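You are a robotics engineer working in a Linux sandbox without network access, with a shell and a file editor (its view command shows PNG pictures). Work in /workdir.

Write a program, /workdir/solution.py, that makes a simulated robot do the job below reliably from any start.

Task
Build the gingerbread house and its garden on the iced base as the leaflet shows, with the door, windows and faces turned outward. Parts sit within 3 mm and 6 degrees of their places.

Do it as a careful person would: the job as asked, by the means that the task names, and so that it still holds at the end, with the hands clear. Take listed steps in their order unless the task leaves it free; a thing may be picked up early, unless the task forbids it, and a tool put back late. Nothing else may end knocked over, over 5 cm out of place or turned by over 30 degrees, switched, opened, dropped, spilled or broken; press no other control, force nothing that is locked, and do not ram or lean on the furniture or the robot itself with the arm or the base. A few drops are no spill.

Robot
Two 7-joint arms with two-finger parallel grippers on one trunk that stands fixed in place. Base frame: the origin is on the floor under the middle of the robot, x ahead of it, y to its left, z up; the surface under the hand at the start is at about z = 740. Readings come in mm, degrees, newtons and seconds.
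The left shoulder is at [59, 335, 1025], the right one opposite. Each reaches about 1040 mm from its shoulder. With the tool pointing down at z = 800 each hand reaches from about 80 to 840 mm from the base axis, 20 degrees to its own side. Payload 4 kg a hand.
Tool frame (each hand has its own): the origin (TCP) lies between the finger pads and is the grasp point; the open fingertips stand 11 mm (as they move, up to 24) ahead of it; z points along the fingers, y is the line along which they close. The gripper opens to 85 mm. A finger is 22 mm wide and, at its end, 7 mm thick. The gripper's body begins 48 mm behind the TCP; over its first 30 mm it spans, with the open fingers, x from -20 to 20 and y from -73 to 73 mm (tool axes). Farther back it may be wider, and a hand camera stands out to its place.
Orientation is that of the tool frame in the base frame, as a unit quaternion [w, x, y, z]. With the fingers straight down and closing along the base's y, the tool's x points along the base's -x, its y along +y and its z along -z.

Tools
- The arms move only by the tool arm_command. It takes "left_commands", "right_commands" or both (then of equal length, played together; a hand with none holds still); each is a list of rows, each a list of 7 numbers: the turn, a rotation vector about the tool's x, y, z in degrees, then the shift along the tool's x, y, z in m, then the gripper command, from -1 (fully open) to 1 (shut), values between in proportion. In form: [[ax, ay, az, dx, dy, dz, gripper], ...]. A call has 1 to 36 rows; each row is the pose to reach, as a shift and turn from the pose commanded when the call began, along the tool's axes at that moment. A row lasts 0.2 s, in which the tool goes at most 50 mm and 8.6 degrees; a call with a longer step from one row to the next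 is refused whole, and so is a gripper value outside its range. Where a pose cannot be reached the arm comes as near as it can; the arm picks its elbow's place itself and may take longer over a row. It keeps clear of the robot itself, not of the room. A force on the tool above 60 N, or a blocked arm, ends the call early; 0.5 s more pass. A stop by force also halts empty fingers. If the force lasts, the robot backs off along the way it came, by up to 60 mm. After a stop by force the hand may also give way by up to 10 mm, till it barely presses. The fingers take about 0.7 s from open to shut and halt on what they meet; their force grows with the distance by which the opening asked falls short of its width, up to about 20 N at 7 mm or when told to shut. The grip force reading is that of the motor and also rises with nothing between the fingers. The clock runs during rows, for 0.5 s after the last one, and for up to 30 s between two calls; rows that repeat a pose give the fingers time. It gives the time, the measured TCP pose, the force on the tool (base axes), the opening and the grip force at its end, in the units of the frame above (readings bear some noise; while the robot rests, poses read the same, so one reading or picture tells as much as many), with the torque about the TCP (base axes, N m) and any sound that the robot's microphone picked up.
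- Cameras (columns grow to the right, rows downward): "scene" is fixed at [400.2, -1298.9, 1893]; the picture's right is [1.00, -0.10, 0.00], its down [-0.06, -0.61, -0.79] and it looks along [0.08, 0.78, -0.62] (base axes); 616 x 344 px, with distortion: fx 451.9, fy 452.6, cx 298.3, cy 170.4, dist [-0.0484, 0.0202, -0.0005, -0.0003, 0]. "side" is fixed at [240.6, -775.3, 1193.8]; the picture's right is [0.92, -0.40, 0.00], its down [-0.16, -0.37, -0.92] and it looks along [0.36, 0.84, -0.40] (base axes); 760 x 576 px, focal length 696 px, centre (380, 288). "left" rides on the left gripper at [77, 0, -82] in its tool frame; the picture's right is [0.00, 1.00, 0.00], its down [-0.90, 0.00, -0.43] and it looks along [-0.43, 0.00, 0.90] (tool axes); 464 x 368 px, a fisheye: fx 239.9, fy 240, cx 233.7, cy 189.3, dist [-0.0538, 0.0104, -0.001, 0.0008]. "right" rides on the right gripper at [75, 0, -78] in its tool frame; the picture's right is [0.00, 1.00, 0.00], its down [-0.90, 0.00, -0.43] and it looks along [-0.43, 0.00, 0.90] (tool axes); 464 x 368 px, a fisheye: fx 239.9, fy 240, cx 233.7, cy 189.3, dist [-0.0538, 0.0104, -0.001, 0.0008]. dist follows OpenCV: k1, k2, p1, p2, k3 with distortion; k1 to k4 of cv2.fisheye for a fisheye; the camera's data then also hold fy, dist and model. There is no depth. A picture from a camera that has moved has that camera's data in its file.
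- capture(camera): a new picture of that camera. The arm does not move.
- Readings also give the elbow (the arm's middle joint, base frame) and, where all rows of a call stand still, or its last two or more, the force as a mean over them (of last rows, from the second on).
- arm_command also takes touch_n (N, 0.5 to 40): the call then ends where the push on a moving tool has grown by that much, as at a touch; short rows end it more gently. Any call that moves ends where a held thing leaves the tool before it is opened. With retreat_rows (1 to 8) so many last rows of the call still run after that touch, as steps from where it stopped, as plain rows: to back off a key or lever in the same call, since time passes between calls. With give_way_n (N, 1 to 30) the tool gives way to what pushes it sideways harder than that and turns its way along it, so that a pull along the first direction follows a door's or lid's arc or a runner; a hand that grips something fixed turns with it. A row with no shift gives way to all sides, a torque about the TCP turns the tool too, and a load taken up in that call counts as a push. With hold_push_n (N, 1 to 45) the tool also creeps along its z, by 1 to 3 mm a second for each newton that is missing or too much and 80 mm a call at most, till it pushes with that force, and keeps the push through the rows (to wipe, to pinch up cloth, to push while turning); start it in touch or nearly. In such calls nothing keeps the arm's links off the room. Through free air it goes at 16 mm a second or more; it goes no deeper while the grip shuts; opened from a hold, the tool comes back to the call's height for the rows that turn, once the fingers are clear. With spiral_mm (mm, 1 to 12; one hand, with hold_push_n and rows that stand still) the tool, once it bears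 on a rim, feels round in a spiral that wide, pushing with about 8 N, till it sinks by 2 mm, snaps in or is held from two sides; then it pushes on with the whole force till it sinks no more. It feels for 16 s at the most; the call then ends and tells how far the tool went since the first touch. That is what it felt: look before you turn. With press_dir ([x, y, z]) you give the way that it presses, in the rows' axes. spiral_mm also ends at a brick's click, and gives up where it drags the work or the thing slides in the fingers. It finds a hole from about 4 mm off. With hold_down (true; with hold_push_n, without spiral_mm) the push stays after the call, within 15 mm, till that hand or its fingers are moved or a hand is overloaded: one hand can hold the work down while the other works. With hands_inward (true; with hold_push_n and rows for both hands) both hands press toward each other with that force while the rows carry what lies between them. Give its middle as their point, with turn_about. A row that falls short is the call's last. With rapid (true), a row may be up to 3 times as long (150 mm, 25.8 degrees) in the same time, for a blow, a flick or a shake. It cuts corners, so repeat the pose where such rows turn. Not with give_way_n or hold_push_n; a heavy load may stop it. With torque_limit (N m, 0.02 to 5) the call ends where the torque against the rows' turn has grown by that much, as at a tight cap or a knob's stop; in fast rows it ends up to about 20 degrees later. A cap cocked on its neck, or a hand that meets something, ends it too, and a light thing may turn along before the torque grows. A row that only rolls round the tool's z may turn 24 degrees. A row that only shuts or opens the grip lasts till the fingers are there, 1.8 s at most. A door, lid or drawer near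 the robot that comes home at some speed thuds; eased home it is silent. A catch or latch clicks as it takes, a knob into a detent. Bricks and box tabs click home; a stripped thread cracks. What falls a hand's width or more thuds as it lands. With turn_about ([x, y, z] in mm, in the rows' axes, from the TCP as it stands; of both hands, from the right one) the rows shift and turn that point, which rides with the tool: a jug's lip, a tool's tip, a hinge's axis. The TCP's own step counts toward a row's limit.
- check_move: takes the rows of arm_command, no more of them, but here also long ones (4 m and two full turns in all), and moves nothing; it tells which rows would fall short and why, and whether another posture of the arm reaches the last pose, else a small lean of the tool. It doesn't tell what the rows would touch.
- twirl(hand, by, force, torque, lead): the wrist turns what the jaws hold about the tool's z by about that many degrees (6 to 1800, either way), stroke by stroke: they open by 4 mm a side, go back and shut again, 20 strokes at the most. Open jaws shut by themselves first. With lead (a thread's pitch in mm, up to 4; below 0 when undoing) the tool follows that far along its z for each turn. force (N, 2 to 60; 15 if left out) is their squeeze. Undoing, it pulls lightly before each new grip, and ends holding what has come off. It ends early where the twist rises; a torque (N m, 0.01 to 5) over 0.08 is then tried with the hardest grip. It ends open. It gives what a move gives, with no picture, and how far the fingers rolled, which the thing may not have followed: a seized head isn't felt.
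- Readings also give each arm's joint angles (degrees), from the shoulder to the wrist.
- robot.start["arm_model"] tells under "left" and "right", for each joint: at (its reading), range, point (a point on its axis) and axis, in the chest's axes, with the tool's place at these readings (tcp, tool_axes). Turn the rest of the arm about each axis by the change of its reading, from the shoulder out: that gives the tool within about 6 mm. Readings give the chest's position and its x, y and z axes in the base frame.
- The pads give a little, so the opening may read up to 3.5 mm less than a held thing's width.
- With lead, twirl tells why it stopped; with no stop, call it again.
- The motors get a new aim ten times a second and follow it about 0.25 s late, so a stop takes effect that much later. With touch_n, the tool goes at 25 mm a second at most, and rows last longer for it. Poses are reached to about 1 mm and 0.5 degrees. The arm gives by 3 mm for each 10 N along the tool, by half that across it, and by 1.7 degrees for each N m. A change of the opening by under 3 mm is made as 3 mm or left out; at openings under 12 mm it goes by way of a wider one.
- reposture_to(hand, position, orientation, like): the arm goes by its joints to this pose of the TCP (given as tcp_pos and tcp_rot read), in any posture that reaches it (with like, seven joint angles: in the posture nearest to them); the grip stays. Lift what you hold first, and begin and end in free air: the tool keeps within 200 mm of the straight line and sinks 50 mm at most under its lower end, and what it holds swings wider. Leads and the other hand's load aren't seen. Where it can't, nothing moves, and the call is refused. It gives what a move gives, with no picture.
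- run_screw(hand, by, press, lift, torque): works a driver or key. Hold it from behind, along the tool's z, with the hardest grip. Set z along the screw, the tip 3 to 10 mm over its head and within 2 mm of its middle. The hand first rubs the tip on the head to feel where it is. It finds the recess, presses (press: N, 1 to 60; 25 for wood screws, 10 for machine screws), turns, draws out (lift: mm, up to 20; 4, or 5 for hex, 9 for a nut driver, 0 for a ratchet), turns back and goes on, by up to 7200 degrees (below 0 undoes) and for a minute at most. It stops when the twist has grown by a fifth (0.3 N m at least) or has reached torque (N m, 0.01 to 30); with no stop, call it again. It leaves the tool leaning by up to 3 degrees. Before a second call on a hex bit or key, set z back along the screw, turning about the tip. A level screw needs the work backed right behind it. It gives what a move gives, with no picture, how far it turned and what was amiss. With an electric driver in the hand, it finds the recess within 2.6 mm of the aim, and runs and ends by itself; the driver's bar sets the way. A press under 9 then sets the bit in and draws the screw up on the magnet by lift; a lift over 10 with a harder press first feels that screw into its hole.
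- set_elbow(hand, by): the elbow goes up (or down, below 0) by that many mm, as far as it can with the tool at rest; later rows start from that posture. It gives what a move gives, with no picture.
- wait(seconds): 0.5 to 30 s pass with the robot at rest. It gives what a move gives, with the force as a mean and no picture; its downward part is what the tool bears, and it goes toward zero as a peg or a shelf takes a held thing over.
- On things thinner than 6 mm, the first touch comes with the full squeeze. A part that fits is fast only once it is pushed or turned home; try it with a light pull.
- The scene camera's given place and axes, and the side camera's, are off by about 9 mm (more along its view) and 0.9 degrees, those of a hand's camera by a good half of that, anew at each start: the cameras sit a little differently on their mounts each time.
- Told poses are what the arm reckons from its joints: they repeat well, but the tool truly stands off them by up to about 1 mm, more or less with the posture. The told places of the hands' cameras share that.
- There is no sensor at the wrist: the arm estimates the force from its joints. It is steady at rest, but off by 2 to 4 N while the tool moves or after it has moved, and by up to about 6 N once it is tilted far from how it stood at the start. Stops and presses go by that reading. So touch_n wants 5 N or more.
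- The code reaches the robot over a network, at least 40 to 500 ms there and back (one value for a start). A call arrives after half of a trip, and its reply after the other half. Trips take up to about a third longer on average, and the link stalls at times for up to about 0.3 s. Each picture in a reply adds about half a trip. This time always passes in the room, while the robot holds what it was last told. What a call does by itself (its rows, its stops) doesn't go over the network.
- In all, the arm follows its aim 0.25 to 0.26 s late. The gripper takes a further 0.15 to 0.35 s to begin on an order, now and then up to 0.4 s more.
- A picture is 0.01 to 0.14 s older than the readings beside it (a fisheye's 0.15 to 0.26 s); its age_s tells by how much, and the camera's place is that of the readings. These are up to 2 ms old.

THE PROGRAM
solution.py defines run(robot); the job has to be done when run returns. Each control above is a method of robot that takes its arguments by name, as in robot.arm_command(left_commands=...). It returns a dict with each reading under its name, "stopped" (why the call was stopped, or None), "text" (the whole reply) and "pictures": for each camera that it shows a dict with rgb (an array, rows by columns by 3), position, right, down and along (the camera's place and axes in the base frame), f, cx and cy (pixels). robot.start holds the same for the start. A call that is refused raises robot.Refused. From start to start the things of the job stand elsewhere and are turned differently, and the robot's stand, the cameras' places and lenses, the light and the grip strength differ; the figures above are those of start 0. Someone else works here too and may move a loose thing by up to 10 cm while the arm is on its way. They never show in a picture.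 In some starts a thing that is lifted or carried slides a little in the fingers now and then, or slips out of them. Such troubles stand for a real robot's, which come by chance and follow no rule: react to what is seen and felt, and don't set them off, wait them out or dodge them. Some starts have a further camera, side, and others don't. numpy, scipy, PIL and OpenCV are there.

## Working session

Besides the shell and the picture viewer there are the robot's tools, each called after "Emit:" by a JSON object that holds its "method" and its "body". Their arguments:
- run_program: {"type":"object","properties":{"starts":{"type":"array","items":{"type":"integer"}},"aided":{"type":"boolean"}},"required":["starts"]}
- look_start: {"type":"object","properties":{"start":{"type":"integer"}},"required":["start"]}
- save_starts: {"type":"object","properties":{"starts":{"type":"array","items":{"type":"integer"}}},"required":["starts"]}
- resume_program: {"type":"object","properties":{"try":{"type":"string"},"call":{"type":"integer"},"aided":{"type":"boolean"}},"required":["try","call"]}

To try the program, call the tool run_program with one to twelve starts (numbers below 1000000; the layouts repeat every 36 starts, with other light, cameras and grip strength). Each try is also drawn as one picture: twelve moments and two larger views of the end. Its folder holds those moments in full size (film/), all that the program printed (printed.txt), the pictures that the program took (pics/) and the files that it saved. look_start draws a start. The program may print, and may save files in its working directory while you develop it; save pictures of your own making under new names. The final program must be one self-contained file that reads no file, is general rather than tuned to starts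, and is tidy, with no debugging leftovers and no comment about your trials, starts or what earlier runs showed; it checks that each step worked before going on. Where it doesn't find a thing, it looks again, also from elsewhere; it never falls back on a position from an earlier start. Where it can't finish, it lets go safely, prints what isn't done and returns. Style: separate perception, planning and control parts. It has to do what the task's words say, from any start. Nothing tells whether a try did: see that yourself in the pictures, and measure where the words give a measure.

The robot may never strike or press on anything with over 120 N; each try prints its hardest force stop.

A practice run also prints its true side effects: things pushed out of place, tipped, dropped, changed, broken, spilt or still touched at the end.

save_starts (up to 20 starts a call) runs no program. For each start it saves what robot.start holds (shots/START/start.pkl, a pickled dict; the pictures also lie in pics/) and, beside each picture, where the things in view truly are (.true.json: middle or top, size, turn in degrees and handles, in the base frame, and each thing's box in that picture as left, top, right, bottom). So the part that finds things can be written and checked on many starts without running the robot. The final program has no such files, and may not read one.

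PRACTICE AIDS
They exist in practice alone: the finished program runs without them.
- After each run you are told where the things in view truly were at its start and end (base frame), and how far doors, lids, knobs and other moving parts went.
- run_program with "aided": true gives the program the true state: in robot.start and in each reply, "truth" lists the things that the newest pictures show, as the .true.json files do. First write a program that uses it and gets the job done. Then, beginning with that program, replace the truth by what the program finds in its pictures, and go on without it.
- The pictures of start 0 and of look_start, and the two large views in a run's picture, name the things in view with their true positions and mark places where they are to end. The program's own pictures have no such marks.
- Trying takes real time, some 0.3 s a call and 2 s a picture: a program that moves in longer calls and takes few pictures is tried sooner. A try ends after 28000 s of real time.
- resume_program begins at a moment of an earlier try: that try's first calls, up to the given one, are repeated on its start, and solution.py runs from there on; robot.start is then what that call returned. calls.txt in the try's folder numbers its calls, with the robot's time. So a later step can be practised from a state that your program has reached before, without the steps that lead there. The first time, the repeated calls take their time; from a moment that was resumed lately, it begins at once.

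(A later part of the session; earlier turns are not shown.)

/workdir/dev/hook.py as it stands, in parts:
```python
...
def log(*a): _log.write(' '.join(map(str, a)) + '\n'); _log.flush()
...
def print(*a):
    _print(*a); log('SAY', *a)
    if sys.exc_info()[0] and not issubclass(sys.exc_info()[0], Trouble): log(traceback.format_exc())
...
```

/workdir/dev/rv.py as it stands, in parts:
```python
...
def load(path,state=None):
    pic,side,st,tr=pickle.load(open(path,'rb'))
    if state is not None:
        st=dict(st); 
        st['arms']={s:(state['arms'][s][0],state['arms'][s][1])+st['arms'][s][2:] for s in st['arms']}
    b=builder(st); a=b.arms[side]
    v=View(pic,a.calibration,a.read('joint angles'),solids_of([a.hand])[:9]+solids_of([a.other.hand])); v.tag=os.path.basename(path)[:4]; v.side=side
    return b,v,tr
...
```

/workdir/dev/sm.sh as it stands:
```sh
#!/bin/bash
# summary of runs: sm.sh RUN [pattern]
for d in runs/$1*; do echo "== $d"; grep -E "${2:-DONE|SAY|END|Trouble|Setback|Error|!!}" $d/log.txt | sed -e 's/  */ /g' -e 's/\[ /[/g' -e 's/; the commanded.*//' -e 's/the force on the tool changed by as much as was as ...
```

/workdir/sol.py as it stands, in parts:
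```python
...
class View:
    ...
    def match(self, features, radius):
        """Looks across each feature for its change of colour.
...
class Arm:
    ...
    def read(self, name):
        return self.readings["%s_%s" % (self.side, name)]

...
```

Emit:
{"method": "run_program", "body": {"starts": [108,120,125,130,131,132,133,134,135], "aided": true}}

```text
start 108: the program ran to its end; ended at 1176 s after 473 calls; force stops 0; side effects: none; picture: runs/063_start108/film.png
truly, at the start (base frame, mm): iced gingerbread base middle [510.0, 38.0, 755.0], turned 178.0 degrees; gingerbread wall middle [612.0, 354.0, 783.0], turned -87.0 degrees; gingerbread wall middle [660.0, 357.0, 783.0], turned -87.0 degrees; gingerbread door gable middle [708.0, 359.0, 813.0], turned -87.0 degrees; gingerbread window gable middle [755.0, 362.0, 813.0], turned -87.0 degrees; gingerbread fence middle [620.0, -184.0, 770.0], turned -93.0 degrees; gingerbread fence middle [614.0, -288.0, 770.0], turned -93.0 degrees; gingerbread man middle [686.0, -169.0, 787.0], turned -93.0 degrees; snowman cookie middle [682.0, -244.0, 781.0], turned -93.0 degrees; forked tree cookie middle [750.0, -191.0, 790.0], turned -93.0 degrees; pointed tree cookie middle [744.0, -295.0, 794.0], turned -93.0 degrees; gingerbread roof middle [371.0, 241.0, 753.0], turned 89.0 degrees; candy cane middle [658.0, -323.0, 784.0], turned -93.0 degrees; gingerbread roof middle [403.0, -272.0, 753.0], turned -164.0 degrees; candy cane middle [698.0, -325.0, 784.0], turned -93.0 degrees; candle holder middle [547.0, -595.0, 766.0], turned -90.0 degrees
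truly, at the end (base frame, mm): iced gingerbread base middle [433.0, -12.0, 748.0], turned 178.0 degrees; gingerbread wall middle [412.0, -46.0, 793.0], turned -92.0 degrees; gingerbread wall middle [512.0, -49.0, 793.0], turned 88.0 degrees; gingerbread door gable middle [464.0, 2.0, 811.0], turned 178.0 degrees; gingerbread window gable middle [461.0, -98.0, 811.0], turned -2.0 degrees; gingerbread fence middle [545.0, 76.0, 768.0], turned 178.0 degrees; gingerbread fence middle [328.0, 84.0, 768.0], turned 178.0 degrees; gingerbread man middle [396.0, 61.0, 785.0], turned 178.0 degrees; snowman cookie middle [330.0, 27.0, 779.0], turned 178.0 degrees; forked tree cookie middle [327.0, -58.0, 788.0], turned 178.0 degrees; pointed tree cookie middle [328.0, -57.0, 804.0], turned -92.0 degrees; gingerbread roof middle [512.0, -49.0, 854.0], turned -2.0 degrees; candy cane middle [437.0, 67.0, 782.0], turned 179.0 degrees; gingerbread roof middle [413.0, -46.0, 854.0], turned 178.0 degrees; candy cane middle [506.0, 66.0, 782.0], turned -1.0 degrees; peppermint stick middle [462.0, -48.0, 884.0], turned 178.0 degrees

start 120: the program ran to its end; ended at 948 s after 369 calls; force stops 0; side effects: gb fence1 broken; picture: runs/063_start120/film.png
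truly, at the start (base frame, mm): iced gingerbread base middle [554.0, 72.0, 756.0], turned -99.0 degrees; gingerbread wall middle [598.0, 386.0, 783.0], turned -92.0 degrees; gingerbread wall middle [646.0, 384.0, 783.0], turned -92.0 degrees; gingerbread door gable middle [694.0, 382.0, 813.0], turned -92.0 degrees; gingerbread window gable middle [742.0, 381.0, 813.0], turned -92.0 degrees; gingerbread fence middle [618.0, -200.0, 770.0], turned -83.0 degrees; gingerbread fence middle [631.0, -304.0, 770.0], turned -83.0 degrees; gingerbread man middle [680.0, -175.0, 787.0], turned -83.0 degrees; snowman cookie middle [690.0, -249.0, 781.0], turned -83.0 degrees; forked tree cookie middle [747.0, -184.0, 790.0], turned -83.0 degrees; pointed tree cookie middle [760.0, -288.0, 794.0], turned -83.0 degrees; gingerbread roof middle [434.0, 357.0, 753.0], turned -101.0 degrees; candy cane middle [679.0, -330.0, 784.0], turned -83.0 degrees; gingerbread roof middle [417.0, -205.0, 753.0], turned -88.0 degrees; candy cane middle [719.0, -325.0, 784.0], turned -83.0 degrees; wall cookie rack middle [670.0, 371.0, 749.0], turned -92.0 degrees
truly, at the end (base frame, mm): iced gingerbread base middle [444.0, 100.0, 748.0], turned -115.0 degrees; gingerbread wall middle [468.0, 67.0, 793.0], turned -25.0 degrees; gingerbread wall middle [510.0, 158.0, 793.0], turned 155.0 degrees; gingerbread door gable middle [443.0, 133.0, 811.0], turned -115.0 degrees; gingerbread window gable middle [534.0, 91.0, 811.0], turned 65.0 degrees; gingerbread fence middle [618.0, -198.0, 770.0], turned -84.0 degrees; gingerbread fence middle [-7954.0, 9897.0, -59988.0], turned -83.0 degrees; gingerbread man middle [361.0, 94.0, 785.0], turned -115.0 degrees; snowman cookie middle [368.0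, 19.0, 779.0], turned -115.0 degrees; forked tree cookie middle [445.0, -17.0, 788.0], turned -115.0 degrees; pointed tree cookie middle [758.0, -288.0, 794.0], turned -84.0 degrees; gingerbread roof middle [509.0, 157.0, 854.0], turned 65.0 degrees; candy cane middle [681.0, -330.0, 783.0], turned -82.0 degrees; gingerbread roof middle [468.0, 67.0, 854.0], turned -115.0 degrees; candy cane middle [721.0, -325.0, 783.0], turned -83.0 degrees; peppermint stick middle [489.0, 112.0, 884.0], turned -115.0 degrees
Stopped: the right fence is not seen in its place. Not done: right fence, left fence, pointed tree, right cane, left cane.

start 125: the program ran to its end; ended at 1459 s after 558 calls; force stops 0; side effects: none; picture: runs/063_start125/film.png
truly, at the start (base frame, mm): iced gingerbread base middle [455.0, 25.0, 755.0], turned 167.0 degrees; gingerbread wall middle [620.0, 383.0, 783.0], turned -88.0 degrees; gingerbread wall middle [668.0, 385.0, 783.0], turned -88.0 degrees; gingerbread door gable middle [716.0, 387.0, 813.0], turned -88.0 degrees; gingerbread window gable middle [764.0, 390.0, 813.0], turned -88.0 degrees; gingerbread fence middle [642.0, -264.0, 770.0], turned -74.0 degrees; gingerbread fence middle [670.0, -364.0, 770.0], turned -74.0 degrees; gingerbread man middle [699.0, -229.0, 787.0], turned -74.0 degrees; snowman cookie middle [720.0, -301.0, 781.0], turned -74.0 degrees; forked tree cookie middle [767.0, -228.0, 790.0], turned -74.0 degrees; pointed tree cookie middle [795.0, -328.0, 794.0], turned -74.0 degrees; gingerbread roof middle [482.0, 386.0, 753.0], turned -121.0 degrees; candy cane middle [723.0, -383.0, 784.0], turned -74.0 degrees; gingerbread roof middle [402.0, -226.0, 753.0], turned -80.0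 degrees; candy cane middle [761.0, -372.0, 784.0], turned -74.0 degrees; garden cookie rack middle [719.0, -296.0, 749.0], turned -74.0 degrees
truly, at the end (base frame, mm): iced gingerbread base middle [522.0, -18.0, 748.0], turned 169.0 degrees; gingerbread wall middle [496.0, -49.0, 793.0], turned -102.0 degrees; gingerbread wall middle [593.0, -68.0, 793.0], turned 78.0 degrees; gingerbread door gable middle [555.0, -10.0, 811.0], turned 169.0 degrees; gingerbread window gable middle [534.0, -108.0, 811.0], turned -11.0 degrees; gingerbread fence middle [434.0, 94.0, 768.0], turned 169.0 degrees; gingerbread fence middle [647.0, 51.0, 768.0], turned 168.0 degrees; gingerbread man middle [497.0, 61.0, 785.0], turned 169.0 degrees; snowman cookie middle [426.0, 37.0, 779.0], turned 169.0 degrees; forked tree cookie middle [410.0, -46.0, 788.0], turned 169.0 degrees; pointed tree cookie middle [410.0, -46.0, 804.0], turned -101.0 degrees; gingerbread roof middle [593.0, -68.0, 854.0], turned -12.0 degrees; candy cane middle [540.0, 60.0, 782.0], turned 168.0 degrees; gingerbread roof middle [496.0, -49.0, 854.0], turned 168.0 degrees; candy cane middle [607.0, 46.0, 782.0], turned -11.0 degrees; peppermint stick middle [544.0, -59.0, 884.0], turned 168.0 degrees
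Setback: the first roof slipped out of the hand.

start 130: the program ran to its end; ended at 564 s after 227 calls; force stops 0; side effects: none; picture: runs/063_start130/film.png
truly, at the start (base frame, mm): iced gingerbread base middle [482.0, -42.0, 748.0], turned -179.0 degrees; gingerbread wall middle [620.0, 299.0, 783.0], turned -91.0 degrees; gingerbread wall middle [668.0, 299.0, 783.0], turned -91.0 degrees; gingerbread door gable middle [716.0, 298.0, 813.0], turned -91.0 degrees; gingerbread window gable middle [763.0, 297.0, 813.0], turned -91.0 degrees; gingerbread fence middle [633.0, -284.0, 770.0], turned -85.0 degrees; gingerbread fence middle [642.0, -387.0, 770.0], turned -85.0 degrees; gingerbread man middle [696.0, -260.0, 787.0], turned -85.0 degrees; snowman cookie middle [703.0, -335.0, 781.0], turned -85.0 degrees; forked tree cookie middle [763.0, -273.0, 790.0], turned -85.0 degrees; pointed tree cookie middle [772.0, -376.0, 794.0], turned -85.0 degrees; gingerbread roof middle [471.0, 322.0, 753.0], turned -42.0 degrees; candy cane middle [690.0, -416.0, 784.0], turned -85.0 degrees; gingerbread roof middle [490.0, -308.0, 753.0], turned 76.0 degrees; candy cane middle [730.0, -412.0, 784.0], turned -85.0 degrees; peppermint stick middle [514.0, 123.0, 745.0], turned -54.0 degrees
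truly, at the end (base frame, mm): iced gingerbread base middle [482.0, -42.0, 748.0], turned -179.0 degrees; gingerbread wall middle [463.0, -78.0, 793.0], turned -89.0 degrees; gingerbread wall middle [563.0, -76.0, 793.0], turned 92.0 degrees; gingerbread door gable middle [512.0, -27.0, 811.0], turned -179.0 degrees; gingerbread window gable middle [514.0, -127.0, 811.0], turned 1.0 degrees; gingerbread fence middle [633.0, -284.0, 770.0], turned -85.0 degrees; gingerbread fence middle [642.0, -387.0, 770.0], turned -85.0 degrees; gingerbread man middle [440.0, 28.0, 785.0], turned -178.0 degrees; snowman cookie middle [376.0, -10.0, 779.0], turned -178.0 degrees; forked tree cookie middle [377.0, -95.0, 788.0], turned -178.0 degrees; pointed tree cookie middle [772.0, -376.0, 794.0], turned -85.0 degrees; gingerbread roof middle [562.0, -76.0, 854.0], turned 1.0 degrees; candy cane middle [690.0, -416.0, 784.0], turned -85.0 degrees; gingerbread roof middle [464.0, -78.0, 854.0], turned -179.0 degrees; candy cane middle [730.0, -413.0, 784.0], turned -85.0 degrees; peppermint stick middle [447.0, 83.0, 745.0], turned 90.0 degrees
Setback: the hand missed the peppermint stick.
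Setback: the peppermint stick was not in its place.
Setback: the peppermint stick is out of reach.
Setback: the peppermint stick is out of reach.
Setback: the peppermint stick is out of reach.
Setback: the peppermint stick is out of reach.
Stopped: the peppermint stick is out of reach. Not done: peppermint stick, right fence, left fence, pointed tree, right cane, left cane.

start 131: the program ran to its end; ended at 957 s after 387 calls; force stops 0; side effects: none; picture: runs/063_start131/film.png
truly, at the start (base frame, mm): iced gingerbread base middle [692.0, 139.0, 748.0], turned -92.0 degrees; gingerbread wall middle [657.0, 448.0, 783.0], turned -98.0 degrees; gingerbread wall middle [705.0, 441.0, 783.0], turned -98.0 degrees; gingerbread door gable middle [752.0, 434.0, 813.0], turned -98.0 degrees; gingerbread window gable middle [800.0, 427.0, 813.0], turned -98.0 degrees; gingerbread fence middle [677.0, -121.0, 770.0], turned -94.0 degrees; gingerbread fence middle [670.0, -225.0, 770.0], turned -94.0 degrees; gingerbread man middle [743.0, -107.0, 787.0], turned -94.0 degrees; snowman cookie middle [738.0, -182.0, 781.0], turned -94.0 degrees; forked tree cookie middle [807.0, -129.0, 790.0], turned -94.0 degrees; pointed tree cookie middle [800.0, -233.0, 794.0], turned -94.0 degrees; gingerbread roof middle [512.0, 403.0, 753.0], turned -142.0 degrees; candy cane middle [713.0, -260.0, 784.0], turned -94.0 degrees; gingerbread roof middle [412.0, -158.0, 753.0], turned -18.0 degrees; candy cane middle [753.0, -262.0, 784.0], turned -94.0 degrees; peppermint stick middle [615.0, 107.0, 761.0], turned 5.0 degrees
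truly, at the end (base frame, mm): iced gingerbread base middle [620.0, 116.0, 748.0], turned -92.0 degrees; gingerbread wall middle [655.0, 95.0, 793.0], turned -2.0 degrees; gingerbread wall middle [659.0, 195.0, 793.0], turned 177.0 degrees; gingerbread door gable middle [607.0, 147.0, 811.0], turned -92.0 degrees; gingerbread window gable middle [707.0, 143.0, 811.0], turned 87.0 degrees; gingerbread fence middle [532.0, 228.0, 768.0], turned -92.0 degrees; gingerbread fence middle [524.0, 12.0, 768.0], turned -92.0 degrees; gingerbread man middle [547.0, 79.0, 785.0], turned -92.0 degrees; snowman cookie middle [581.0, 13.0, 779.0], turned -93.0 degrees; forked tree cookie middle [666.0, 10.0, 788.0], turned -93.0 degrees; pointed tree cookie middle [666.0, 10.0, 804.0], turned -2.0 degrees; gingerbread roof middle [655.0, 96.0, 854.0], turned -92.0 degrees; candy cane middle [541.0, 190.0, 782.0], turned 91.0 degrees; gingerbread roof middle [660.0, 194.0, 854.0], turned 88.0 degrees; candy cane middle [540.0, 121.0, 782.0], turned -91.0 degrees; peppermint stick middle [658.0, 145.0, 884.0], turned 88.0 degrees
Setback: the first roof was not in its place.
Setback: the left cane does not sit in its place.

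start 132: the program ran to its end; ended at 817 s after 337 calls; force stops 0; side effects: none; picture: runs/063_start132/film.png
truly, at the start (base frame, mm): iced gingerbread base middle [479.0, 15.0, 748.0], turned -160.0 degrees; gingerbread wall middle [644.0, 379.0, 783.0], turned -84.0 degrees; gingerbread wall middle [692.0, 384.0, 783.0], turned -84.0 degrees; gingerbread door gable middle [740.0, 388.0, 813.0], turned -84.0 degrees; gingerbread window gable middle [788.0, 393.0, 813.0], turned -84.0 degrees; gingerbread fence middle [589.0, -267.0, 770.0], turned -80.0 degrees; gingerbread fence middle [607.0, -370.0, 770.0], turned -80.0 degrees; gingerbread man middle [650.0, -238.0, 787.0], turned -80.0 degrees; snowman cookie middle [663.0, -312.0, 781.0], turned -80.0 degrees; forked tree cookie middle [717.0, -245.0, 790.0], turned -80.0 degrees; pointed tree cookie middle [735.0, -347.0, 794.0], turned -80.0 degrees; gingerbread roof middle [460.0, 295.0, 753.0], turned 74.0 degrees; candy cane middle [657.0, -394.0, 784.0], turned -80.0 degrees; gingerbread roof middle [335.0, -248.0, 753.0], turned -53.0 degrees; candy cane middle [696.0, -387.0, 784.0], turned -80.0 degrees; peppermint stick middle [550.0, 79.0, 761.0], turned -116.0 degrees
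truly, at the end (base frame, mm): iced gingerbread base middle [479.0, 15.0, 748.0], turned -160.0 degrees; gingerbread wall middle [472.0, -24.0, 793.0], turned -70.0 degrees; gingerbread wall middle [567.0, 9.0, 793.0], turned 110.0 degrees; gingerbread door gable middle [502.0, 40.0, 811.0], turned -160.0 degrees; gingerbread window gable middle [536.0, -55.0, 811.0], turned 20.0 degrees; gingerbread fence middle [550.0, 139.0, 768.0], turned -160.0 degrees; gingerbread fence middle [346.0, 66.0, 768.0], turned -160.0 degrees; gingerbread man middle [417.0, 70.0, 785.0], turned -161.0 degrees; snowman cookie middle [369.0, 13.0, 779.0], turned -160.0 degrees; forked tree cookie middle [397.0, -67.0, 788.0], turned -160.0 degrees; pointed tree cookie middle [398.0, -67.0, 804.0], turned -70.0 degrees; gingerbread roof middle [473.0, -24.0, 854.0], turned -160.0 degrees; candy cane middle [454.0, 91.0, 782.0], turned -160.0 degrees; gingerbread roof middle [565.0, 9.0, 854.0], turned 20.0 degrees; candy cane middle [519.0, 114.0, 782.0], turned 20.0 degrees; peppermint stick middle [519.0, -7.0, 883.0], turned -160.0 degrees
Setback: the first roof was not in its place.

start 133: the program ran to its end; ended at 999 s after 373 calls; force stops 0; side effects: none; picture: runs/063_start133/film.png
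truly, at the start (base frame, mm): iced gingerbread base middle [546.0, 195.0, 748.0], turned 1.0 degrees; gingerbread wall middle [659.0, 482.0, 783.0], turned -94.0 degrees; gingerbread wall middle [707.0, 479.0, 783.0], turned -94.0 degrees; gingerbread door gable middle [755.0, 476.0, 813.0], turned -94.0 degrees; gingerbread window gable middle [803.0, 472.0, 813.0], turned -94.0 degrees; gingerbread fence middle [673.0, -123.0, 770.0], turned -87.0 degrees; gingerbread fence middle [678.0, -227.0, 770.0], turned -87.0 degrees; gingerbread man middle [737.0, -102.0, 787.0], turned -87.0 degrees; snowman cookie middle [741.0, -177.0, 781.0], turned -87.0 degrees; forked tree cookie middle [802.0, -116.0, 790.0], turned -87.0 degrees; pointed tree cookie middle [808.0, -220.0, 794.0], turned -87.0 degrees; gingerbread roof middle [518.0, 462.0, 753.0], turned -163.0 degrees; candy cane middle [725.0, -257.0, 784.0], turned -87.0 degrees; gingerbread roof middle [425.0, -127.0, 753.0], turned 152.0 degrees; candy cane middle [765.0, -255.0, 784.0], turned -87.0 degrees; peppermint stick middle [495.0, 237.0, 761.0], turned -91.0 degrees
truly, at the end (base frame, mm): iced gingerbread base middle [537.0, 103.0, 748.0], turned 2.0 degrees; gingerbread wall middle [456.0, 136.0, 793.0], turned -88.0 degrees; gingerbread wall middle [556.0, 139.0, 793.0], turned 92.0 degrees; gingerbread door gable middle [507.0, 87.0, 811.0], turned 2.0 degrees; gingerbread window gable middle [504.0, 187.0, 811.0], turned -178.0 degrees; gingerbread fence middle [647.0, 14.0, 768.0], turned 2.0 degrees; gingerbread fence middle [431.0, 8.0, 768.0], turned 2.0 degrees; gingerbread man middle [578.0, 32.0, 785.0], turned 2.0 degrees; snowman cookie middle [642.0, 71.0, 779.0], turned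 2.0 degrees; forked tree cookie middle [640.0, 156.0, 788.0], turned 2.0 degrees; pointed tree cookie middle [641.0, 157.0, 804.0], turned -88.0 degrees; gingerbread roof middle [555.0, 138.0, 854.0], turned 2.0 degrees; candy cane middle [537.0, 23.0, 782.0], turned 1.0 degrees; gingerbread roof middle [457.0, 136.0, 854.0], turned -178.0 degrees; candy cane middle [468.0, 21.0, 782.0], turned -178.0 degrees; peppermint stick middle [506.0, 137.0, 884.0], turned 2.0 degrees

start 134: the program ran to its end; ended at 912 s after 372 calls; force stops 0; side effects: none; picture: runs/063_start134/film.png
truly, at the start (base frame, mm): iced gingerbread base middle [537.0, 58.0, 748.0], turned 160.0 degrees; gingerbread wall middle [622.0, 334.0, 783.0], turned -91.0 degrees; gingerbread wall middle [670.0, 333.0, 783.0], turned -91.0 degrees; gingerbread door gable middle [718.0, 332.0, 813.0], turned -91.0 degrees; gingerbread window gable middle [766.0, 332.0, 813.0], turned -91.0 degrees; gingerbread fence middle [614.0, -242.0, 770.0], turned -89.0 degrees; gingerbread fence middle [615.0, -346.0, 770.0], turned -89.0 degrees; gingerbread man middle [679.0, -223.0, 787.0], turned -89.0 degrees; snowman cookie middle [680.0, -298.0, 781.0], turned -89.0 degrees; forked tree cookie middle [744.0, -240.0, 790.0], turned -89.0 degrees; pointed tree cookie middle [745.0, -344.0, 794.0], turned -89.0 degrees; gingerbread roof middle [437.0, 413.0, 753.0], turned 118.0 degrees; candy cane middle [661.0, -378.0, 784.0], turned -89.0 degrees; gingerbread roof middle [370.0, -239.0, 753.0], turned -168.0 degrees; candy cane middle [701.0, -377.0, 784.0], turned -89.0 degrees; peppermint stick middle [717.0, 144.0, 745.0], turned -171.0 degrees
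truly, at the end (base frame, mm): iced gingerbread base middle [503.0, 17.0, 748.0], turned 160.0 degrees; gingerbread wall middle [472.0, -9.0, 793.0], turned -111.0 degrees; gingerbread wall middle [565.0, -44.0, 793.0], turned 69.0 degrees; gingerbread door gable middle [537.0, 20.0, 811.0], turned 160.0 degrees; gingerbread window gable middle [501.0, -73.0, 811.0], turned -20.0 degrees; gingerbread fence middle [434.0, 141.0, 768.0], turned 160.0 degrees; gingerbread fence middle [636.0, 66.0, 768.0], turned 160.0 degrees; gingerbread man middle [491.0, 98.0, 785.0], turned 159.0 degrees; snowman cookie middle [417.0, 86.0, 779.0], turned 160.0 degrees; forked tree cookie middle [388.0, 7.0, 788.0], turned 160.0 degrees; pointed tree cookie middle [388.0, 7.0, 804.0], turned -110.0 degrees; gingerbread roof middle [565.0, -44.0, 854.0], turned -21.0 degrees; candy cane middle [532.0, 91.0, 782.0], turned 159.0 degrees; gingerbread roof middle [473.0, -10.0, 854.0], turned 159.0 degrees; candy cane middle [597.0, 66.0, 782.0], turned -21.0 degrees; peppermint stick middle [519.0, -26.0, 884.0], turned -21.0 degrees
Setback: the peppermint stick has moved.
Setback: the hand missed the peppermint stick.
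Setback: the peppermint stick has moved.

start 135: the program ran to its end; ended at 307 s after 104 calls; force stops 0; side effects: none; picture: runs/063_start135/film.png
truly, at the start (base frame, mm): iced gingerbread base middle [575.0, 85.0, 748.0], turned -166.0 degrees; gingerbread wall middle [675.0, 392.0, 783.0], turned -90.0 degrees; gingerbread wall middle [723.0, 392.0, 783.0], turned -90.0 degrees; gingerbread door gable middle [771.0, 392.0, 813.0], turned -90.0 degrees; gingerbread window gable middle [819.0, 392.0, 813.0], turned -90.0 degrees; gingerbread fence middle [618.0, -228.0, 770.0], turned -61.0 degrees; gingerbread fence middle [668.0, -319.0, 770.0], turned -61.0 degrees; gingerbread man middle [666.0, -181.0, 787.0], turned -61.0 degrees; snowman cookie middle [702.0, -247.0, 781.0], turned -61.0 degrees; forked tree cookie middle [732.0, -165.0, 790.0], turned -61.0 degrees; pointed tree cookie middle [782.0, -257.0, 794.0], turned -61.0 degrees; gingerbread roof middle [557.0, 478.0, 753.0], turned -159.0 degrees; candy cane middle [723.0, -326.0, 784.0], turned -61.0 degrees; gingerbread roof middle [471.0, -182.0, 753.0], turned -7.0 degrees; candy cane middle [758.0, -307.0, 784.0], turned -61.0 degrees; peppermint stick middle [597.0, 156.0, 761.0], turned -66.0 degrees
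truly, at the end (base frame, mm): iced gingerbread base middle [545.0, 73.0, 748.0], turned -166.0 degrees; gingerbread wall middle [675.0, 392.0, 783.0], turned -90.0 degrees; gingerbread wall middle [720.0, 392.0, 783.0], turned -90.0 degrees; gingerbread door gable middle [571.0, 95.0, 811.0], turned -166.0 degrees; gingerbread window gable middle [765.0, 394.0, 795.0], turned -85.0 degrees; gingerbread fence middle [618.0, -228.0, 770.0], turned -61.0 degrees; gingerbread fence middle [668.0, -319.0, 770.0], turned -61.0 degrees; gingerbread man middle [666.0, -181.0, 787.0], turned -61.0 degrees; snowman cookie middle [702.0, -247.0, 781.0], turned -61.0 degrees; forked tree cookie middle [732.0, -165.0, 790.0], turned -61.0 degrees; pointed tree cookie middle [782.0, -257.0, 794.0], turned -61.0 degrees; gingerbread roof middle [557.0, 478.0, 753.0], turned -159.0 degrees; candy cane middle [723.0, -326.0, 784.0], turned -61.0 degrees; gingerbread roof middle [471.0, -182.0, 753.0], turned -7.0 degrees; candy cane middle [758.0, -307.0, 784.0], turned -61.0 degrees; peppermint stick middle [342.0, -201.0, 745.0], turned -180.0 degrees
Stopped: the window gable has fallen over. Not done: window gable, right wall, left wall, right roof, left roof, gingerbread man, snowman, forked tree, peppermint stick, right fence, left fence, pointed tree, right cane, left cane.
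```

```bash
cd /workdir; f() { sed -e 's/  */ /g' -e 's/\[ /[/g' | cut -c1-${1:-200}; }; echo 120; sed -n '/^PICK .*fence/,$p' runs/063_start120/log.txt | f | head -40; echo; echo 135; sed -n '/^PICK window/,$p' runs/063_start135/log.txt | f 330 | head -20
```

```text
120
PICK second fence right call 338 cost 0.3 lean 0 hold [-2.57 0. 36.11 0. -12. 0. ] cpu 229
 move 339 right [630.47 -299.47 849.1 ] err [-0.55 1.4 -1.02 0.01 0.07 0.03] F [1.0, 2.8, -1.2] w 23.1 0.1 j [-3 49 -24 74 34 65 67] tw -68 t 881.3 
 look v340 right t 881.3
 fit second fence 1 [0.01 0.01 -0. -0.18 0. -0.01] 51/51
 move 341 right [631. -298.82 834.1 ] err [0.18 0.33 0.15 -0.06 -0.02 0.16] F [1.4, 2.8, 0.4] w 23.1 0.1 j [-3 50 -24 76 34 63 66] tw -67 t 883.0 
 move 342 right [631. -298.82 794.1 ] err [0.38 0.37 0.41 -0.07 -0.03 0.01] F [2.1, 0.1, 0.4] w 23.1 0.1 j [-2 53 -22 77 36 59 64] tw -64 t 886.2 
 !! call 343 arm_command None ['heard: crash']
 grip 343 right 6.4 9.6 22.2
 move 344 right [631.41 -298.49 808.82] err [0.48 0.27 -0.1 -0.04 -0.01 0.16] F [2.8, 0.8, -1.7] w 9.6 22.5 j [-2 52 -23 76 35 60 65] tw -65 t 890.4 
 move 345 right [324.22 40.29 813.82] err [-0.76 -0.96 1.3 0.12 0.02 -0.15] F [0.7, -0.7, 0.6] w 9.6 22.6 j [43 46 -22 90 19 61 -6] tw 7 t 895.7 
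PUT right fence call 345
 move 346 right [324.22 40.29 813.82] err [-0.02 0.08 0.83 -0.38 -0.02 -0.03] F [0.5, 0.5, -2.3] w 9.6 22.5 j [43 46 -22 89 19 61 -6] tw 8 t 896.9 
 look v347 right t 896.9
 fit base 1 [0.48 0.47 -0. 0. 0. 0. ] 50/54
 slid [7. 0. -8.] true n cookie [-9.11 45.15 -1.97] dyaw -0.1 tilt 0
 move 348 right [325.25 47. 821.82] err [-0.05 -0.19 -0.29 -0.36 -0.02 -0.02] F [0.1, 1.0, -1.6] w 9.6 22.2 j [43 46 -22 88 19 63 -6] tw 7 t 899.4 
 look v349 right t 899.4
 fit base 1 [0.37 0.12 -0. 0. 0. 0.05] 64/68
 slid [7. -0. -8.] true n cookie [-9.03 47.3 -3.08] dyaw -0.1 tilt 0
 move 350 right [328.12 52.89 829.82] err [0.07 -0.28 0.39 0.26 0.08 -0.1 ] F [1.2, 1.3, -1.9] w 9.6 22.5 j [43 46 -22 86 18 65 -5] tw 6 t 901.7 
 look v351 right t 901.7
 fit base 1 [-0.13 -0.23 -0. 0. 0. -0.02] 67/76
 slid [7. 0. -0.] true n cookie [-9.55 47.08 -9.84] dyaw -0.1 tilt 0
 move 352 right [330.49 59.68 829.82] err [-0.59 -0.3 0.42 0.16 0.02 -0.1 ] F [1.4, -0.6, -2.3] w 9.6 22.4 j [44 46 -22 84 18 66 -5] tw 6 t 903.9 
 look v353 right t 903.9
 fit base 1 [-0.5 0.19 -0. 0. 0. -0.02] 67/78
 slid [7.5 0. 0. ] true n cookie [-11.1 48.09 -10.03] dyaw -0.1 tilt 0
 move 354 right [325.1 71.05 822.81] err [-0.31 0.37 0.15 0.17 0.02 -0.09] F [2.3, 0.6, 0.9] w 9.6 22.4 j [45 48 -22 83 18 65 -6] tw 7 t 906.5 
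 move 355 right [325.22 70.97 807.83] err [-0.21 0.21 0.05 0.11 0.01 -0.06] F [3.3, -0.3, 1.6] w 9.6 22.6 j [45 49 -21 83 18 64 -6] tw 7 t 908.5 
 look v356 right t 908.5
 slid [0. 0. 0.] true n cookie [-2.65 57.05 11.69] dyaw -0.1 tilt 0
 grip 357 right 15 15.3 0.0
 move 358 right [325.55 70.71 857.93] err [0.06 -0.17 -0.32 0.01 0. -0.01] F [3.3, -0.2, -1.3] w 15.6 0.2 j [45 45 -22 81 17 70 -6] tw 6 t 912.2 
 move 359 right [359.1 15.64 864.61] err [0.2 -0.32 -0.36 0.04 0.09 -0.03] F [2.9, -1.3, 0.1] w 85.2 0.1 j [22 42 -17 91 -16 61 -40] tw 45 t 916.7 
 look v360 right t 916.7
 fit base 1 [0.34 0.36 -0. 0. 0. 0.04] 22/23
 measured False second fence true n cookie [-2.51 57.25 11.51] dyaw -0.1 tilt 0
 move 361 right [288.55 86.19 864.61] err [0.98 -1.15 0.44 0.22 0.04 -0.01] F [3.0, 1.8, -2.2] w 85.2 0.1 j [58 51 -31 77 40 85 41] tw -45 t 922.2 
 look v362 right t 922.2
 fit base 1 [0.37 0.12 -0. 0. 0. -0.03] 126/138

135
PICK window gable left call 93 cost 5.7 lean 0 hold [-40.24 -9.87 121.33 -13.07 -49.78 93.02] cpu 107
 move 94 left [789.02 463.84 917.82] err [1.86 0.96 -0.11 -0.02 -0.15 -0.24] F [0.4, 1.3, 2.3] w 29.6 0.1 j [-16 66 42 43 -83 89 -142] tw -154 t 274.8 
 look v095 left t 274.8
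 fit window gable 1 [-0.08 0.03 -0.02 0.25 0. 0.07] 140/144
 move 96 left [793.55 453.99 907.2 ] err [0.54 0.81 0.27 -0.13 0.14 -0.24] F [0.9, 1.8, 2.9] w 29.6 0.0 j [-15 67 41 44 -84 87 -141] tw -154 t 276.7 
 move 97 left [809.97 430.53 879.27] err [-0.01 0.11 0.36 -0.11 0.14 -0.24] F [-0.1, 1.0, 1.5] w 29.6 0.0 j [-12 70 42 43 -86 85 -142] tw -154 t 280.1 
 grip 98 left 17.2 18.4 2.0
 move 99 left [810.34 430.05 895.45] err [-0.14 0.39 0.29 0.11 0.05 0.05] F [-0.4, 0.7, 0.8] w 18.0 1.5 j [-13 69 42 42 -85 85 -143] tw -155 t 283.6 
SAY Stopped: the window gable has fallen over. Not done: window gable, right wall, left wall, right roof, left roof, gingerbread man, snowman, forked tree, peppermint stick, right fence, left fence, pointed tree, right cane, left cane.
 move 102 left [500. 210. 1160.] err [0.53 1.15 0.05 0.12 -0.27 0.04] F [-0.2, -0.6, 3.5] w 17.6 0.1 j [26 20 18 62 -6 99 160] tw 145 t 296.4 
 move 104 right [500. -210. 1160.] err [0.74 0.31 0.19 -0.15 -0.17 0.23] F [0.2, 0.2, 0.0] w 85.2 0.0 j [-10 26 -48 60 20 101 140] tw -145 t 306.8 
END sim 306.8 pics 32 cpu 108
```

```bash
cd /workdir; f() { sed -e 's/  */ /g' -e 's/\[ /[/g' | cut -c1-${1:-200}; }; echo 130; grep -n "stick" runs/063_start130/log.txt | f 170 | head -20;  sed -n '/DONE forked/,$p' runs/063_start130/log.txt | f 170 | head -40
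```

```text
130
45: stick (array([513.91, 122.35, 745. ]), 37.8, 0.0)
46:PICK peppermint stick right call 27 cost 1.6 lean 0 hold [0. -0. 21. 0. -0. 180.] cpu 42
51: stick (array([515.04, 121.62, 745. ]), -142.9, 0.0)
60: measured False peppermint stick true nt stick [-1.35 -0.35 0.65] dyaw 0.0 tilt 151
302:PICK peppermint stick right call 205 cost 1.5 lean 0 hold [-0. 0. 21. 0. -0. 0.] cpu 129
305: stick (array([390.25, 159.6 , 745. ]), 1.2, 0.0)
319:SAY Setback: the hand missed the peppermint stick.
320:PICK peppermint stick right call 220 cost 1.6 lean 0 hold [-0. 0. 21. 0. -0. 0.] cpu 130
323: stick None
327: stick (array([448.12, 81.2 , 745. ]), 179.3, 0.0)
328:SAY Setback: the peppermint stick was not in its place.
329:SAY Setback: the peppermint stick is out of reach.
330:SAY Setback: the peppermint stick is out of reach.
331:SAY Setback: the peppermint stick is out of reach.
332:SAY Setback: the peppermint stick is out of reach.
333:SAY Stopped: the peppermint stick is out of reach. Not done: peppermint stick, right fence, left fence, pointed tree, right cane, left cane.
 DONE forked tree True est [0.4 1.8 -0.9 1.2 -0.1 0. ] true e cookie [1.27 0.4 0.01] dyaw 0.6 tilt 0
PICK peppermint stick right call 205 cost 1.5 lean 0 hold [-0. 0. 21. 0. -0. 0.] cpu 129
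 move 206 right [389.81 159.4 821.66] err [-0.45 0.08 1.08 0.1 0.02 0.34] F [1.3, 1.3, -0.8] w 24.4 0.2 j [29 70 -72 70 65 81 86] tw -111 t 508.4 
 look v207 right t 508.4
 stick (array([390.25, 159.6 , 745. ]), 1.2, 0.0)
 move 208 right [390.25 159.6 806. ] err [0.2 -0.5 0.32 0.06 -0.13 0.09] F [0.6, 0.1, 0.7] w 24.4 0.0 j [29 71 -71 71 66 80 87] tw -112 t 510.1 
 move 209 right [390.25 159.6 766. ] err [-0.82 -0.09 0.41 0.06 -0.13 0.09] F [1.6, 1.2, 0.0] w 24.4 0.0 j [29 74 -69 72 68 76 86] tw -111 t 513.4 
 grip 210 right 7.2 6.9 0.1
 grip 211 right 24 23.9 0.0
 grip 212 right 7.13 8.1 0.1
 grip 213 right 24 23.9 0.0
 grip 214 right 7.0600000000000005 6.0 0.0
 grip 215 right 24 23.9 0.1
 grip 216 right 6.99 6.0 0.1
 grip 217 right 24 23.9 0.1
 grip 218 right 6.92 6.4 0.0
 grip 219 right 24 24.4 0.0
 move 220 right [390.25 159.6 821. ] err [-0.11 0.39 -0.48 0.06 -0.14 0.09] F [0.7, -0.8, 0.1] w 24.4 0.0 j [29 70 -72 70 65 81 88] tw -112 t 530.2 
SAY Setback: the hand missed the peppermint stick.
PICK peppermint stick right call 220 cost 1.6 lean 0 hold [-0. 0. 21. 0. -0. 0.] cpu 130
 move 221 right [390.25 159.6 821. ] err [-0.21 0.18 -0.28 0.06 -0.14 0.09] F [0.6, -0.6, 0.2] w 24.4 0.1 j [29 70 -72 70 65 81 88] tw -112 t 531.8 
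 look v222 right t 531.8
 stick None
 move 223 right [440. -620. 1070.] err [-0.01 1.57 -1.11 -0.04 -0.2 -0.12] F [1.4, 0.6, -0.1] w 24.4 0.1 j [-74 47 -87 71 48 101 87] tw -112 t 537.2 
 move 224 left [357.49 79.28 998.31] err [0.92 0.21 -0.44 -0.31 0.44 -0.05] F [-0.8, 0.8, 0.3] w 85.1 0.1 j [-10 20 -64 104 21 61 -4] tw 0 t 541.1 
 look v225 left t 541.1
 stick (array([448.12, 81.2 , 745. ]), 179.3, 0.0)
SAY Setback: the peppermint stick was not in its place.
SAY Setback: the peppermint stick is out of reach.
SAY Setback: the peppermint stick is out of reach.
SAY Setback: the peppermint stick is out of reach.
SAY Setback: the peppermint stick is out of reach.
SAY Stopped: the peppermint stick is out of reach. Not done: peppermint stick, right fence, left fence, pointed tree, right cane, left cane.
 move 226 left [500. 210. 1160.] err [0.01 0.66 0.19 0.13 0.02 0.11] F [0.1, -1.0, 0.2] w 85.1 0.0 j [-20 39 -84 59 41 110 125] tw 145 t 560.7 
 move 227 right [500. -210. 1160.] err [-0.93 0.73 -0.75 0.24 0.04 0. ] F [0.6, -0.5, -0.8] w 24.4 0.1 j [-18 38 -81 58 40 110 126] tw -145 t 563.8 
END sim 563.8 pics 53 cpu 146
```

```bash
cd /workdir; cat > dev/t94.py <<'E'
"""grip statistics"""
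import glob,re,sys,collections,pickle
import numpy as np
rows=[]
for d in sorted(glob.glob('runs/0[3-9]*')):
    try: L=open(d+'/log.txt').read().split('\n')
    except: continue
    part=None; prev=None
    for i,l in enumerate(L):
        if l.startswith('PICK'): part=' '.join(l.split()[1:3]); hold=l[l.index('hold'):]
        m=re.match(r'\s*grip (\d+) (\w+) ([\d.]+) ([\d.]+) ([\d.]+)',l)
        if m:
            rows.append((d[5:],part,m[2],float(m[3]),float(m[4]),float(m[5]),'crash' in L[i-1],hold if part else ''))
pickle.dump(rows,open('dev/grips.pkl','wb'))
if __name__=='__main__':
    R=[r for r in rows if r[0]>='045']
    for lo,hi,name in ((6.1,6.45,'cookie'),(6.9,7.3,'stick'),(17.4,17.85,'knob'),(24.2,24.55,'cane')):
        a=np.array([r[3:6] for r in R if lo<r[3]<hi]); print(name,len(a),'force pct',np.percentile(a[:,2],[0,2,5,10,25,50,75,90,95,98,99.5,100]).round(1),'width',np.percentile(a[:,1],[0,5,25,50,75,95,100]).round(1))
    a=np.array([r[3:6] for r in R if 6.1<r[3]<6.45])
    print(np.histogram(a[:,2],np.arange(0,25,1))[0])
    for k in (15,17,23,24,35,41):
        a=np.array([r[4]-r[3] for r in R if abs(r[3]-k)<0.1])
        if len(a): print('open',k,len(a),np.percentile(a,[0,2,10,25,50,75,90,98,100]).round(1))
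    print([r[:6] for r in rows if r[6]])
    print([r[1:6] for r in rows if r[0]=='063_start120' and r[3]<7])
E
python dev/t94.py
```

```text
cookie 700 force pct [ 0.   0.   0.1  0.2  1.   2.1  3.1  3.9  4.6  5.2  6.5 31.2] width [ 6.6  6.7  6.8  6.9  7.2  7.3 11.3]
stick 117 force pct [ 0.   0.   0.   0.1  5.7  7.6 15.1 21.  22.1 23.1 23.6 23.7] width [ 6.   6.4  9.1  9.3  9.6  9.7 10. ]
knob 114 force pct [ 0.   0.1  0.1  2.9  4.5  5.8  7.2  9.  10.1 11.8 12.4 12.9] width [17.5 18.  19.5 19.8 20.  20.3 20.5]
cane 120 force pct [ 4.   4.3  4.6  4.9  6.   6.9  8.8 10.2 10.8 12.2 13.  13.1] width [27.1 27.1 27.2 27.2 27.3 27.4 27.4]
[164 151 185 136  41  16   5   0   0   0   0   0   0   0   0   0   0   0
   0   0   0   0   1   0]
open 15 427 [-0.7 -0.3 -0.3 -0.3 -0.2 -0.2 -0.2  0.   0.3]
open 17 110 [-0.7 -0.7 -0.3 -0.2  0.1  0.2  0.3  0.7  0.7]
open 23 372 [-0.7 -0.4 -0.3 -0.2 -0.2  0.2  0.2  0.5  0.7]
open 24 20 [-0.1 -0.1 -0.1 -0.1  0.   0.   0.3  0.4  0.4]
open 35 120 [-0.3 -0.3 -0.3 -0.2  0.2  0.6  0.7  0.7  0.7]
[('051_start105', 'window gable', 'left', 6.4, 8.0, 31.2), ('063_start120', 'second fence', 'right', 6.4, 9.6, 22.2)]
[('door gable', 'left', 6.4, 7.2, 0.3), ('door gable', 'left', 6.33, 7.2, 3.9), ('window gable', 'left', 6.4, 7.2, 4.2), ('rear wall', 'left', 6.4, 7.2, 0.1), ('rear wall', 'left', 6.33, 6.9, 1.9), ('front wall', 'left', 6.4, 7.2, 5.1), ('gingerbread man', 'right', 6.4, 6.9, 1.0), ('gingerbread man', 'right', 6.33, 6.9, 3.6), ('snowman right', 'right', 6.4, 7.2, 5.0), ('forked tree', 'right', 6.4, 6.9, 1.7), ('forked tree', 'right', 6.33, 6.9, 3.6), ('second fence', 'right', 6.4, 9.6, 22.2)]
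```

```bash
cd /workdir; f() { sed -e 's/  */ /g' -e 's/\[ /[/g' | cut -c1-${1:-200}; }; grep -E "stick|SAY|PUSH" runs/063_start134/log.txt | f 150 | head -30; echo; sed -n '/^PICK .*cane/,$p' runs/063_start131/log.txt | grep -E "PICK|DONE|SAY|SPIN|measured|stem" | f 150; W=150 dev/sm.sh 063 "DONE.*(cane|stick)|NUDGE"
```

```text
 stick (array([718.95, 140.36, 745. ]), 98.2, 0.0)
PICK peppermint stick left call 27 cost 4.6 lean 0 hold [-12.07 -0. 22.75 -18.82 -0. 179.01] cpu 65
 stick (array([718.69, 141.5 , 745. ]), 97.4, 0.0)
 measured False peppermint stick true nt stick [1.11 3.36 0.17] dyaw 0.8 tilt 7
PUSH call 40 ({'left': array([637., 156., 754., 0., -0., 69.])}, array([-44., -41., 0.]))
 stick (array([493.13, -247.96, 745. ]), -91.8, 0.0)
PICK peppermint stick right call 73 cost 1.6 lean 0 hold [0. -0. 21. 0. -0. 180.] cpu 120
 stick (array([490.91, -278.61, 745. ]), -91.5, 0.0)
SAY Setback: the peppermint stick has moved.
PICK peppermint stick right call 236 cost 1.6 lean 0 hold [0. -0. 21. 0. -0. 180.] cpu 207
 stick (array([490.9, -279.8, 745. ]), -91.4, 0.0)
SAY Setback: the hand missed the peppermint stick.
PICK peppermint stick right call 252 cost 1.6 lean 0 hold [0. -0. 21. 0. -0. 180.] cpu 208
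 stick (array([401.32, -266.33, 745. ]), -87.7, 0.0)
SAY Setback: the peppermint stick has moved.
PICK peppermint stick left call 254 cost 1.9 lean 0 hold [-0. 0. 21. 0. -0. 0.] cpu 209
 stick (array([402.47, -265.83, 745. ]), 92.0, 0.0)
PUT peppermint stick call 262
 measured True peppermint stick true nt stick [0.23 -0.07 0.61] dyaw 0.5 tilt 131
 measured True peppermint stick true nt stick [0.52 0.21 1.23] dyaw 0.3 tilt 131
 DONE peppermint stick True est [-0.3 -0.2 -0. 0. 0. -0.9] true nt stick [0.28 0.02 1.21] dyaw -0.6 tilt 131

PICK front cane right call 313 cost 0.0 lean 0 hold [10.2 0. 68.6 -0. -0. -90. ] cpu 234
PICK front cane right call 321 cost 1.3 lean 0 hold [10.2 2.41 67.02 -9.42 -9.42 -89.64] cpu 235
 measured True front cane true ndy cane [1.85 -0.02 -0.18] dyaw 5.4 tilt 2
 stem [2.1 -0.26 -0.37 -0.3 -2.4 -0.01] true ndy cane [0.88 0.1 -0.25] dyaw 5.4 tilt 2
 measured True front cane true ndy cane [0.16 0.56 0.13] dyaw 5.5 tilt 1
 measured True front cane true ndy cane [0.04 0.46 -0.16] dyaw 2.6 tilt 5
 measured True front cane true ndy cane [0.36 0.59 -0.31] dyaw 2.6 tilt 5
 measured True front cane true ndy cane [-0.1 0.24 -0.04] dyaw 1.6 tilt 5
 DONE left cane False est [0. 0. -0. -1.5 5.5 4.8] true ndy cane [2.38 1.98 -1.2 ] dyaw 6.4 tilt 5
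SAY Setback: the left cane does not sit in its place.
PICK front cane left call 342 cost 1.1 lean 0 hold [10.2 0. 68.6 -0. -0. -90. ] cpu 239
 measured True front cane true ndy cane [1.13 0.01 -0.63] dyaw 3.3 tilt 2
 stem [1.05 1.31 -0.18 1.5 -1.2 0.02] true ndy cane [0.63 -0.6 -0.65] dyaw 3.3 tilt 2
 measured True front cane true ndy cane [0.25 0.14 -0.92] dyaw 3.3 tilt 2
 measured True front cane true ndy cane [0.29 0.12 -0.21] dyaw 1.1 tilt 5
 DONE left cane True est [0.1 0.1 -0. -2.7 4.5 2.3] true ndy cane [2.48 1.9 -1.2 ] dyaw 3.3 tilt 5
SPIN rear cane -90
PICK rear cane right call 359 cost 0.3 lean 0 hold [10.2 -2.41 67.02 9.42 9.42 -89.64] cpu 243
PICK rear cane right call 368 cost 1.0 lean 0 hold [10.2 -0. 68.6 0. -0. 90. ] cpu 243
 measured True rear cane true ndy cane [-0.43 0.92 -0.58] dyaw 1.4 tilt 0
 stem [-0.78 -0.52 0.17 -0.6 0.9 0. ] true ndy cane [-0.07 1.16 -0.57] dyaw 1.4 tilt 0
 measured True rear cane true ndy cane [-0.19 0.37 -0.2 ] dyaw 0.4 tilt 1
 measured True rear cane true ndy cane [-0.46 0.2 -0.27] dyaw 1.9 tilt 5
 DONE right cane True est [0.2 -0. -0. 0.5 4.8 -0.6] true ndy cane [1.97 -0.13 -1.2 ] dyaw 1.3 tilt 5
== runs/063_start108
 DONE peppermint stick True est [-0.8 -0.3 -0. 0. 0. -0.1] true nt stick [-0.01 -0.2 1.21] dyaw -0.1 tilt 131
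 DONE left cane True est [0.2 -0.1 -0. 1. 4.7 0.9] true ndy cane [2.09 0.37 -1.2 ] dyaw 0.9 tilt 5
 DONE right cane True est [0.2 0.1 -0. -1.9 4.8 0.1] true ndy cane [2.35 0.91 -1.19] dyaw 0.9 tilt 5
== runs/063_start120
 DONE peppermint stick True est [1. -0.4 -0. 0. -0. -0.6] true nt stick [0.72 -0.1 1.2 ] dyaw 0.0 tilt 157
== runs/063_start125
 DONE peppermint stick True est [0.5 -1.4 -0. -0. -0. -0.9] true nt stick [0.83 -0.32 1.21] dyaw -0.6 tilt 149
 DONE left cane True est [0.3 -0. -0. 1.3 4.8 2.7] true ndy cane [2.24 -0.34 -1.2 ] dyaw 0.5 tilt 5
 DONE right cane True est [0.2 0.1 -0. -1.3 4.5 -1.3] true ndy cane [1.57 -0.02 -1.2 ] dyaw -0.5 tilt 5
== runs/063_start130
== runs/063_start131
 DONE peppermint stick True est [-0.8 0.3 -0. 0. 0. 0.3] true nt stick [-1.8 -0.51 1.2 ] dyaw 0.3 tilt 12
 DONE left cane False est [0. 0. -0. -1.5 5.5 4.8] true ndy cane [2.38 1.98 -1.2 ] dyaw 6.4 tilt 5
 DONE left cane True est [0.1 0.1 -0. -2.7 4.5 2.3] true ndy cane [2.48 1.9 -1.2 ] dyaw 3.3 tilt 5
 DONE right cane True est [0.2 -0. -0. 0.5 4.8 -0.6] true ndy cane [1.97 -0.13 -1.2 ] dyaw 1.3 tilt 5
== runs/063_start132
 DONE peppermint stick True est [-0.3 0.5 -0. 0. 0. -0.3] true nt stick [-0.96 0.42 0.2 ] dyaw 0.6 tilt 16
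 DONE left cane True est [0.3 -0.1 -0. 1.4 4.8 2.3] true ndy cane [2.39 0.03 -1.2 ] dyaw 0.5 tilt 5
 DONE right cane True est [0.1 0. -0. -1. 3.5 3.4] true ndy cane [2.05 0.01 -1.2 ] dyaw 0.6 tilt 5
== runs/063_start133
 DONE peppermint stick True est [0. -0.2 -0. 0. -0. 0.5] true nt stick [-0.16 -0.98 1.21] dyaw 0.4 tilt 5
 DONE left cane True est [0.2 -0. -0. 0.6 4.7 2.3] true ndy cane [2.77 0.21 -1.2 ] dyaw 0.5 tilt 5
 DONE right cane True est [0.2 0. -0. 0.1 4.6 1.4] true ndy cane [1.72 0.03 -1.2 ] dyaw -0.4 tilt 5
== runs/063_start134
 DONE peppermint stick True est [-0.3 -0.2 -0. 0. 0. -0.9] true nt stick [0.28 0.02 1.21] dyaw -0.6 tilt 131
 DONE left cane True est [0.2 -0.1 -0. 2. 4.8 2.1] true ndy cane [2.71 -1.29 -1.2 ] dyaw -0.6 tilt 5
 DONE right cane True est [0.3 0.1 -0. -2.1 4.5 -3.4] true ndy cane [2.3 0.53 -1.2 ] dyaw -0.6 tilt 5
== runs/063_start135
```

```bash
cd /workdir; cat > dev/t95.py <<'E'
import sys,pickle,cv2,numpy as np
ims=[cv2.resize(np.uint8(pickle.load(open('runs/%s/%s.pkl'%tuple(a.split(':')),'rb'))[0]['rgb']),None,fx=1.5,fy=1.5,interpolation=cv2.INTER_CUBIC) for a in sys.argv[1:]]
while len(ims)%2: ims.append(ims[0]*0)
cv2.imwrite('v/a.png',np.vstack([np.hstack(ims[i:i+2]) for i in range(0,len(ims),2)])[...,::-1])
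E
python -m dev.t95 063_start120:v340 063_start120:v347; grep -B8 -A3 "crash" runs/051_start105/log.txt | sed -e 's/  */ /g' | cut -c1-200; sed -n '340,346p' runs/063_start120/calls.txt | cut -c1-250; ls runs/063_start120 | grep -v pkl
```

```text
PICK window gable left call 121 cost 1.4 lean 3 hold [ 0. -0. 115.38 0. -0. 180. ] cpu 80
 move 123 left [764.96 382.78 928.14] err [ 0.01 -0.43 -0.31 -0.11 0.09 0.14] F [-1.2, -1.9, -0.8] w 35.7 0.0 j [ -2 64 15 21 -14 93 93] tw 87 t 289.5 
 look v124 left t 289.5
 fit wall rack 1 [-0.93 0.15 -0.01 0. 0. 0.32] 323/419
 fit window gable 1 [-0.04 1.94 0.02 1.19 0. -1.47] 103/134
 move 125 left [767.65 384.47 913.18] err [ 0.37 0.08 -0.3 -0.11 0.06 -0.27] F [1.0, -1.6, -0.5] w 35.7 0.0 j [ -2 65 15 22 -14 91 94] tw 87 t 291.3 
 move 126 left [769.74 384.58 873.24] err [ 0.69 -0. 0.26 0.14 -0.32 0.31] F [0.5, -0.8, 2.9] w 35.7 0.1 j [ -1 65 14 29 -13 83 96] tw 87 t 294.6 
 grip 127 left 23 23.4 0.0
 !! call 128 arm_command None ['heard: crash']
 grip 128 left 6.4 8.0 31.2
 move 129 left [769.09 384.35 887.66] err [-0.13 -0.33 -0.5 0.02 -0.15 0.21] F [0.0, -1.2, -0.3] w 8.0 31.1 j [ -2 65 14 27 -13 86 95] tw 87 t 299.3 
PUT window gable call 129
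340 881.5 s capture
341 883.0 s arm_command
342 886.2 s arm_command
343 888.4 s arm_command
344 890.4 s arm_command
345 895.7 s arm_command
346 896.9 s arm_command
calls.txt
film
film.png
log.txt
pics
printed.txt
solution.py
```

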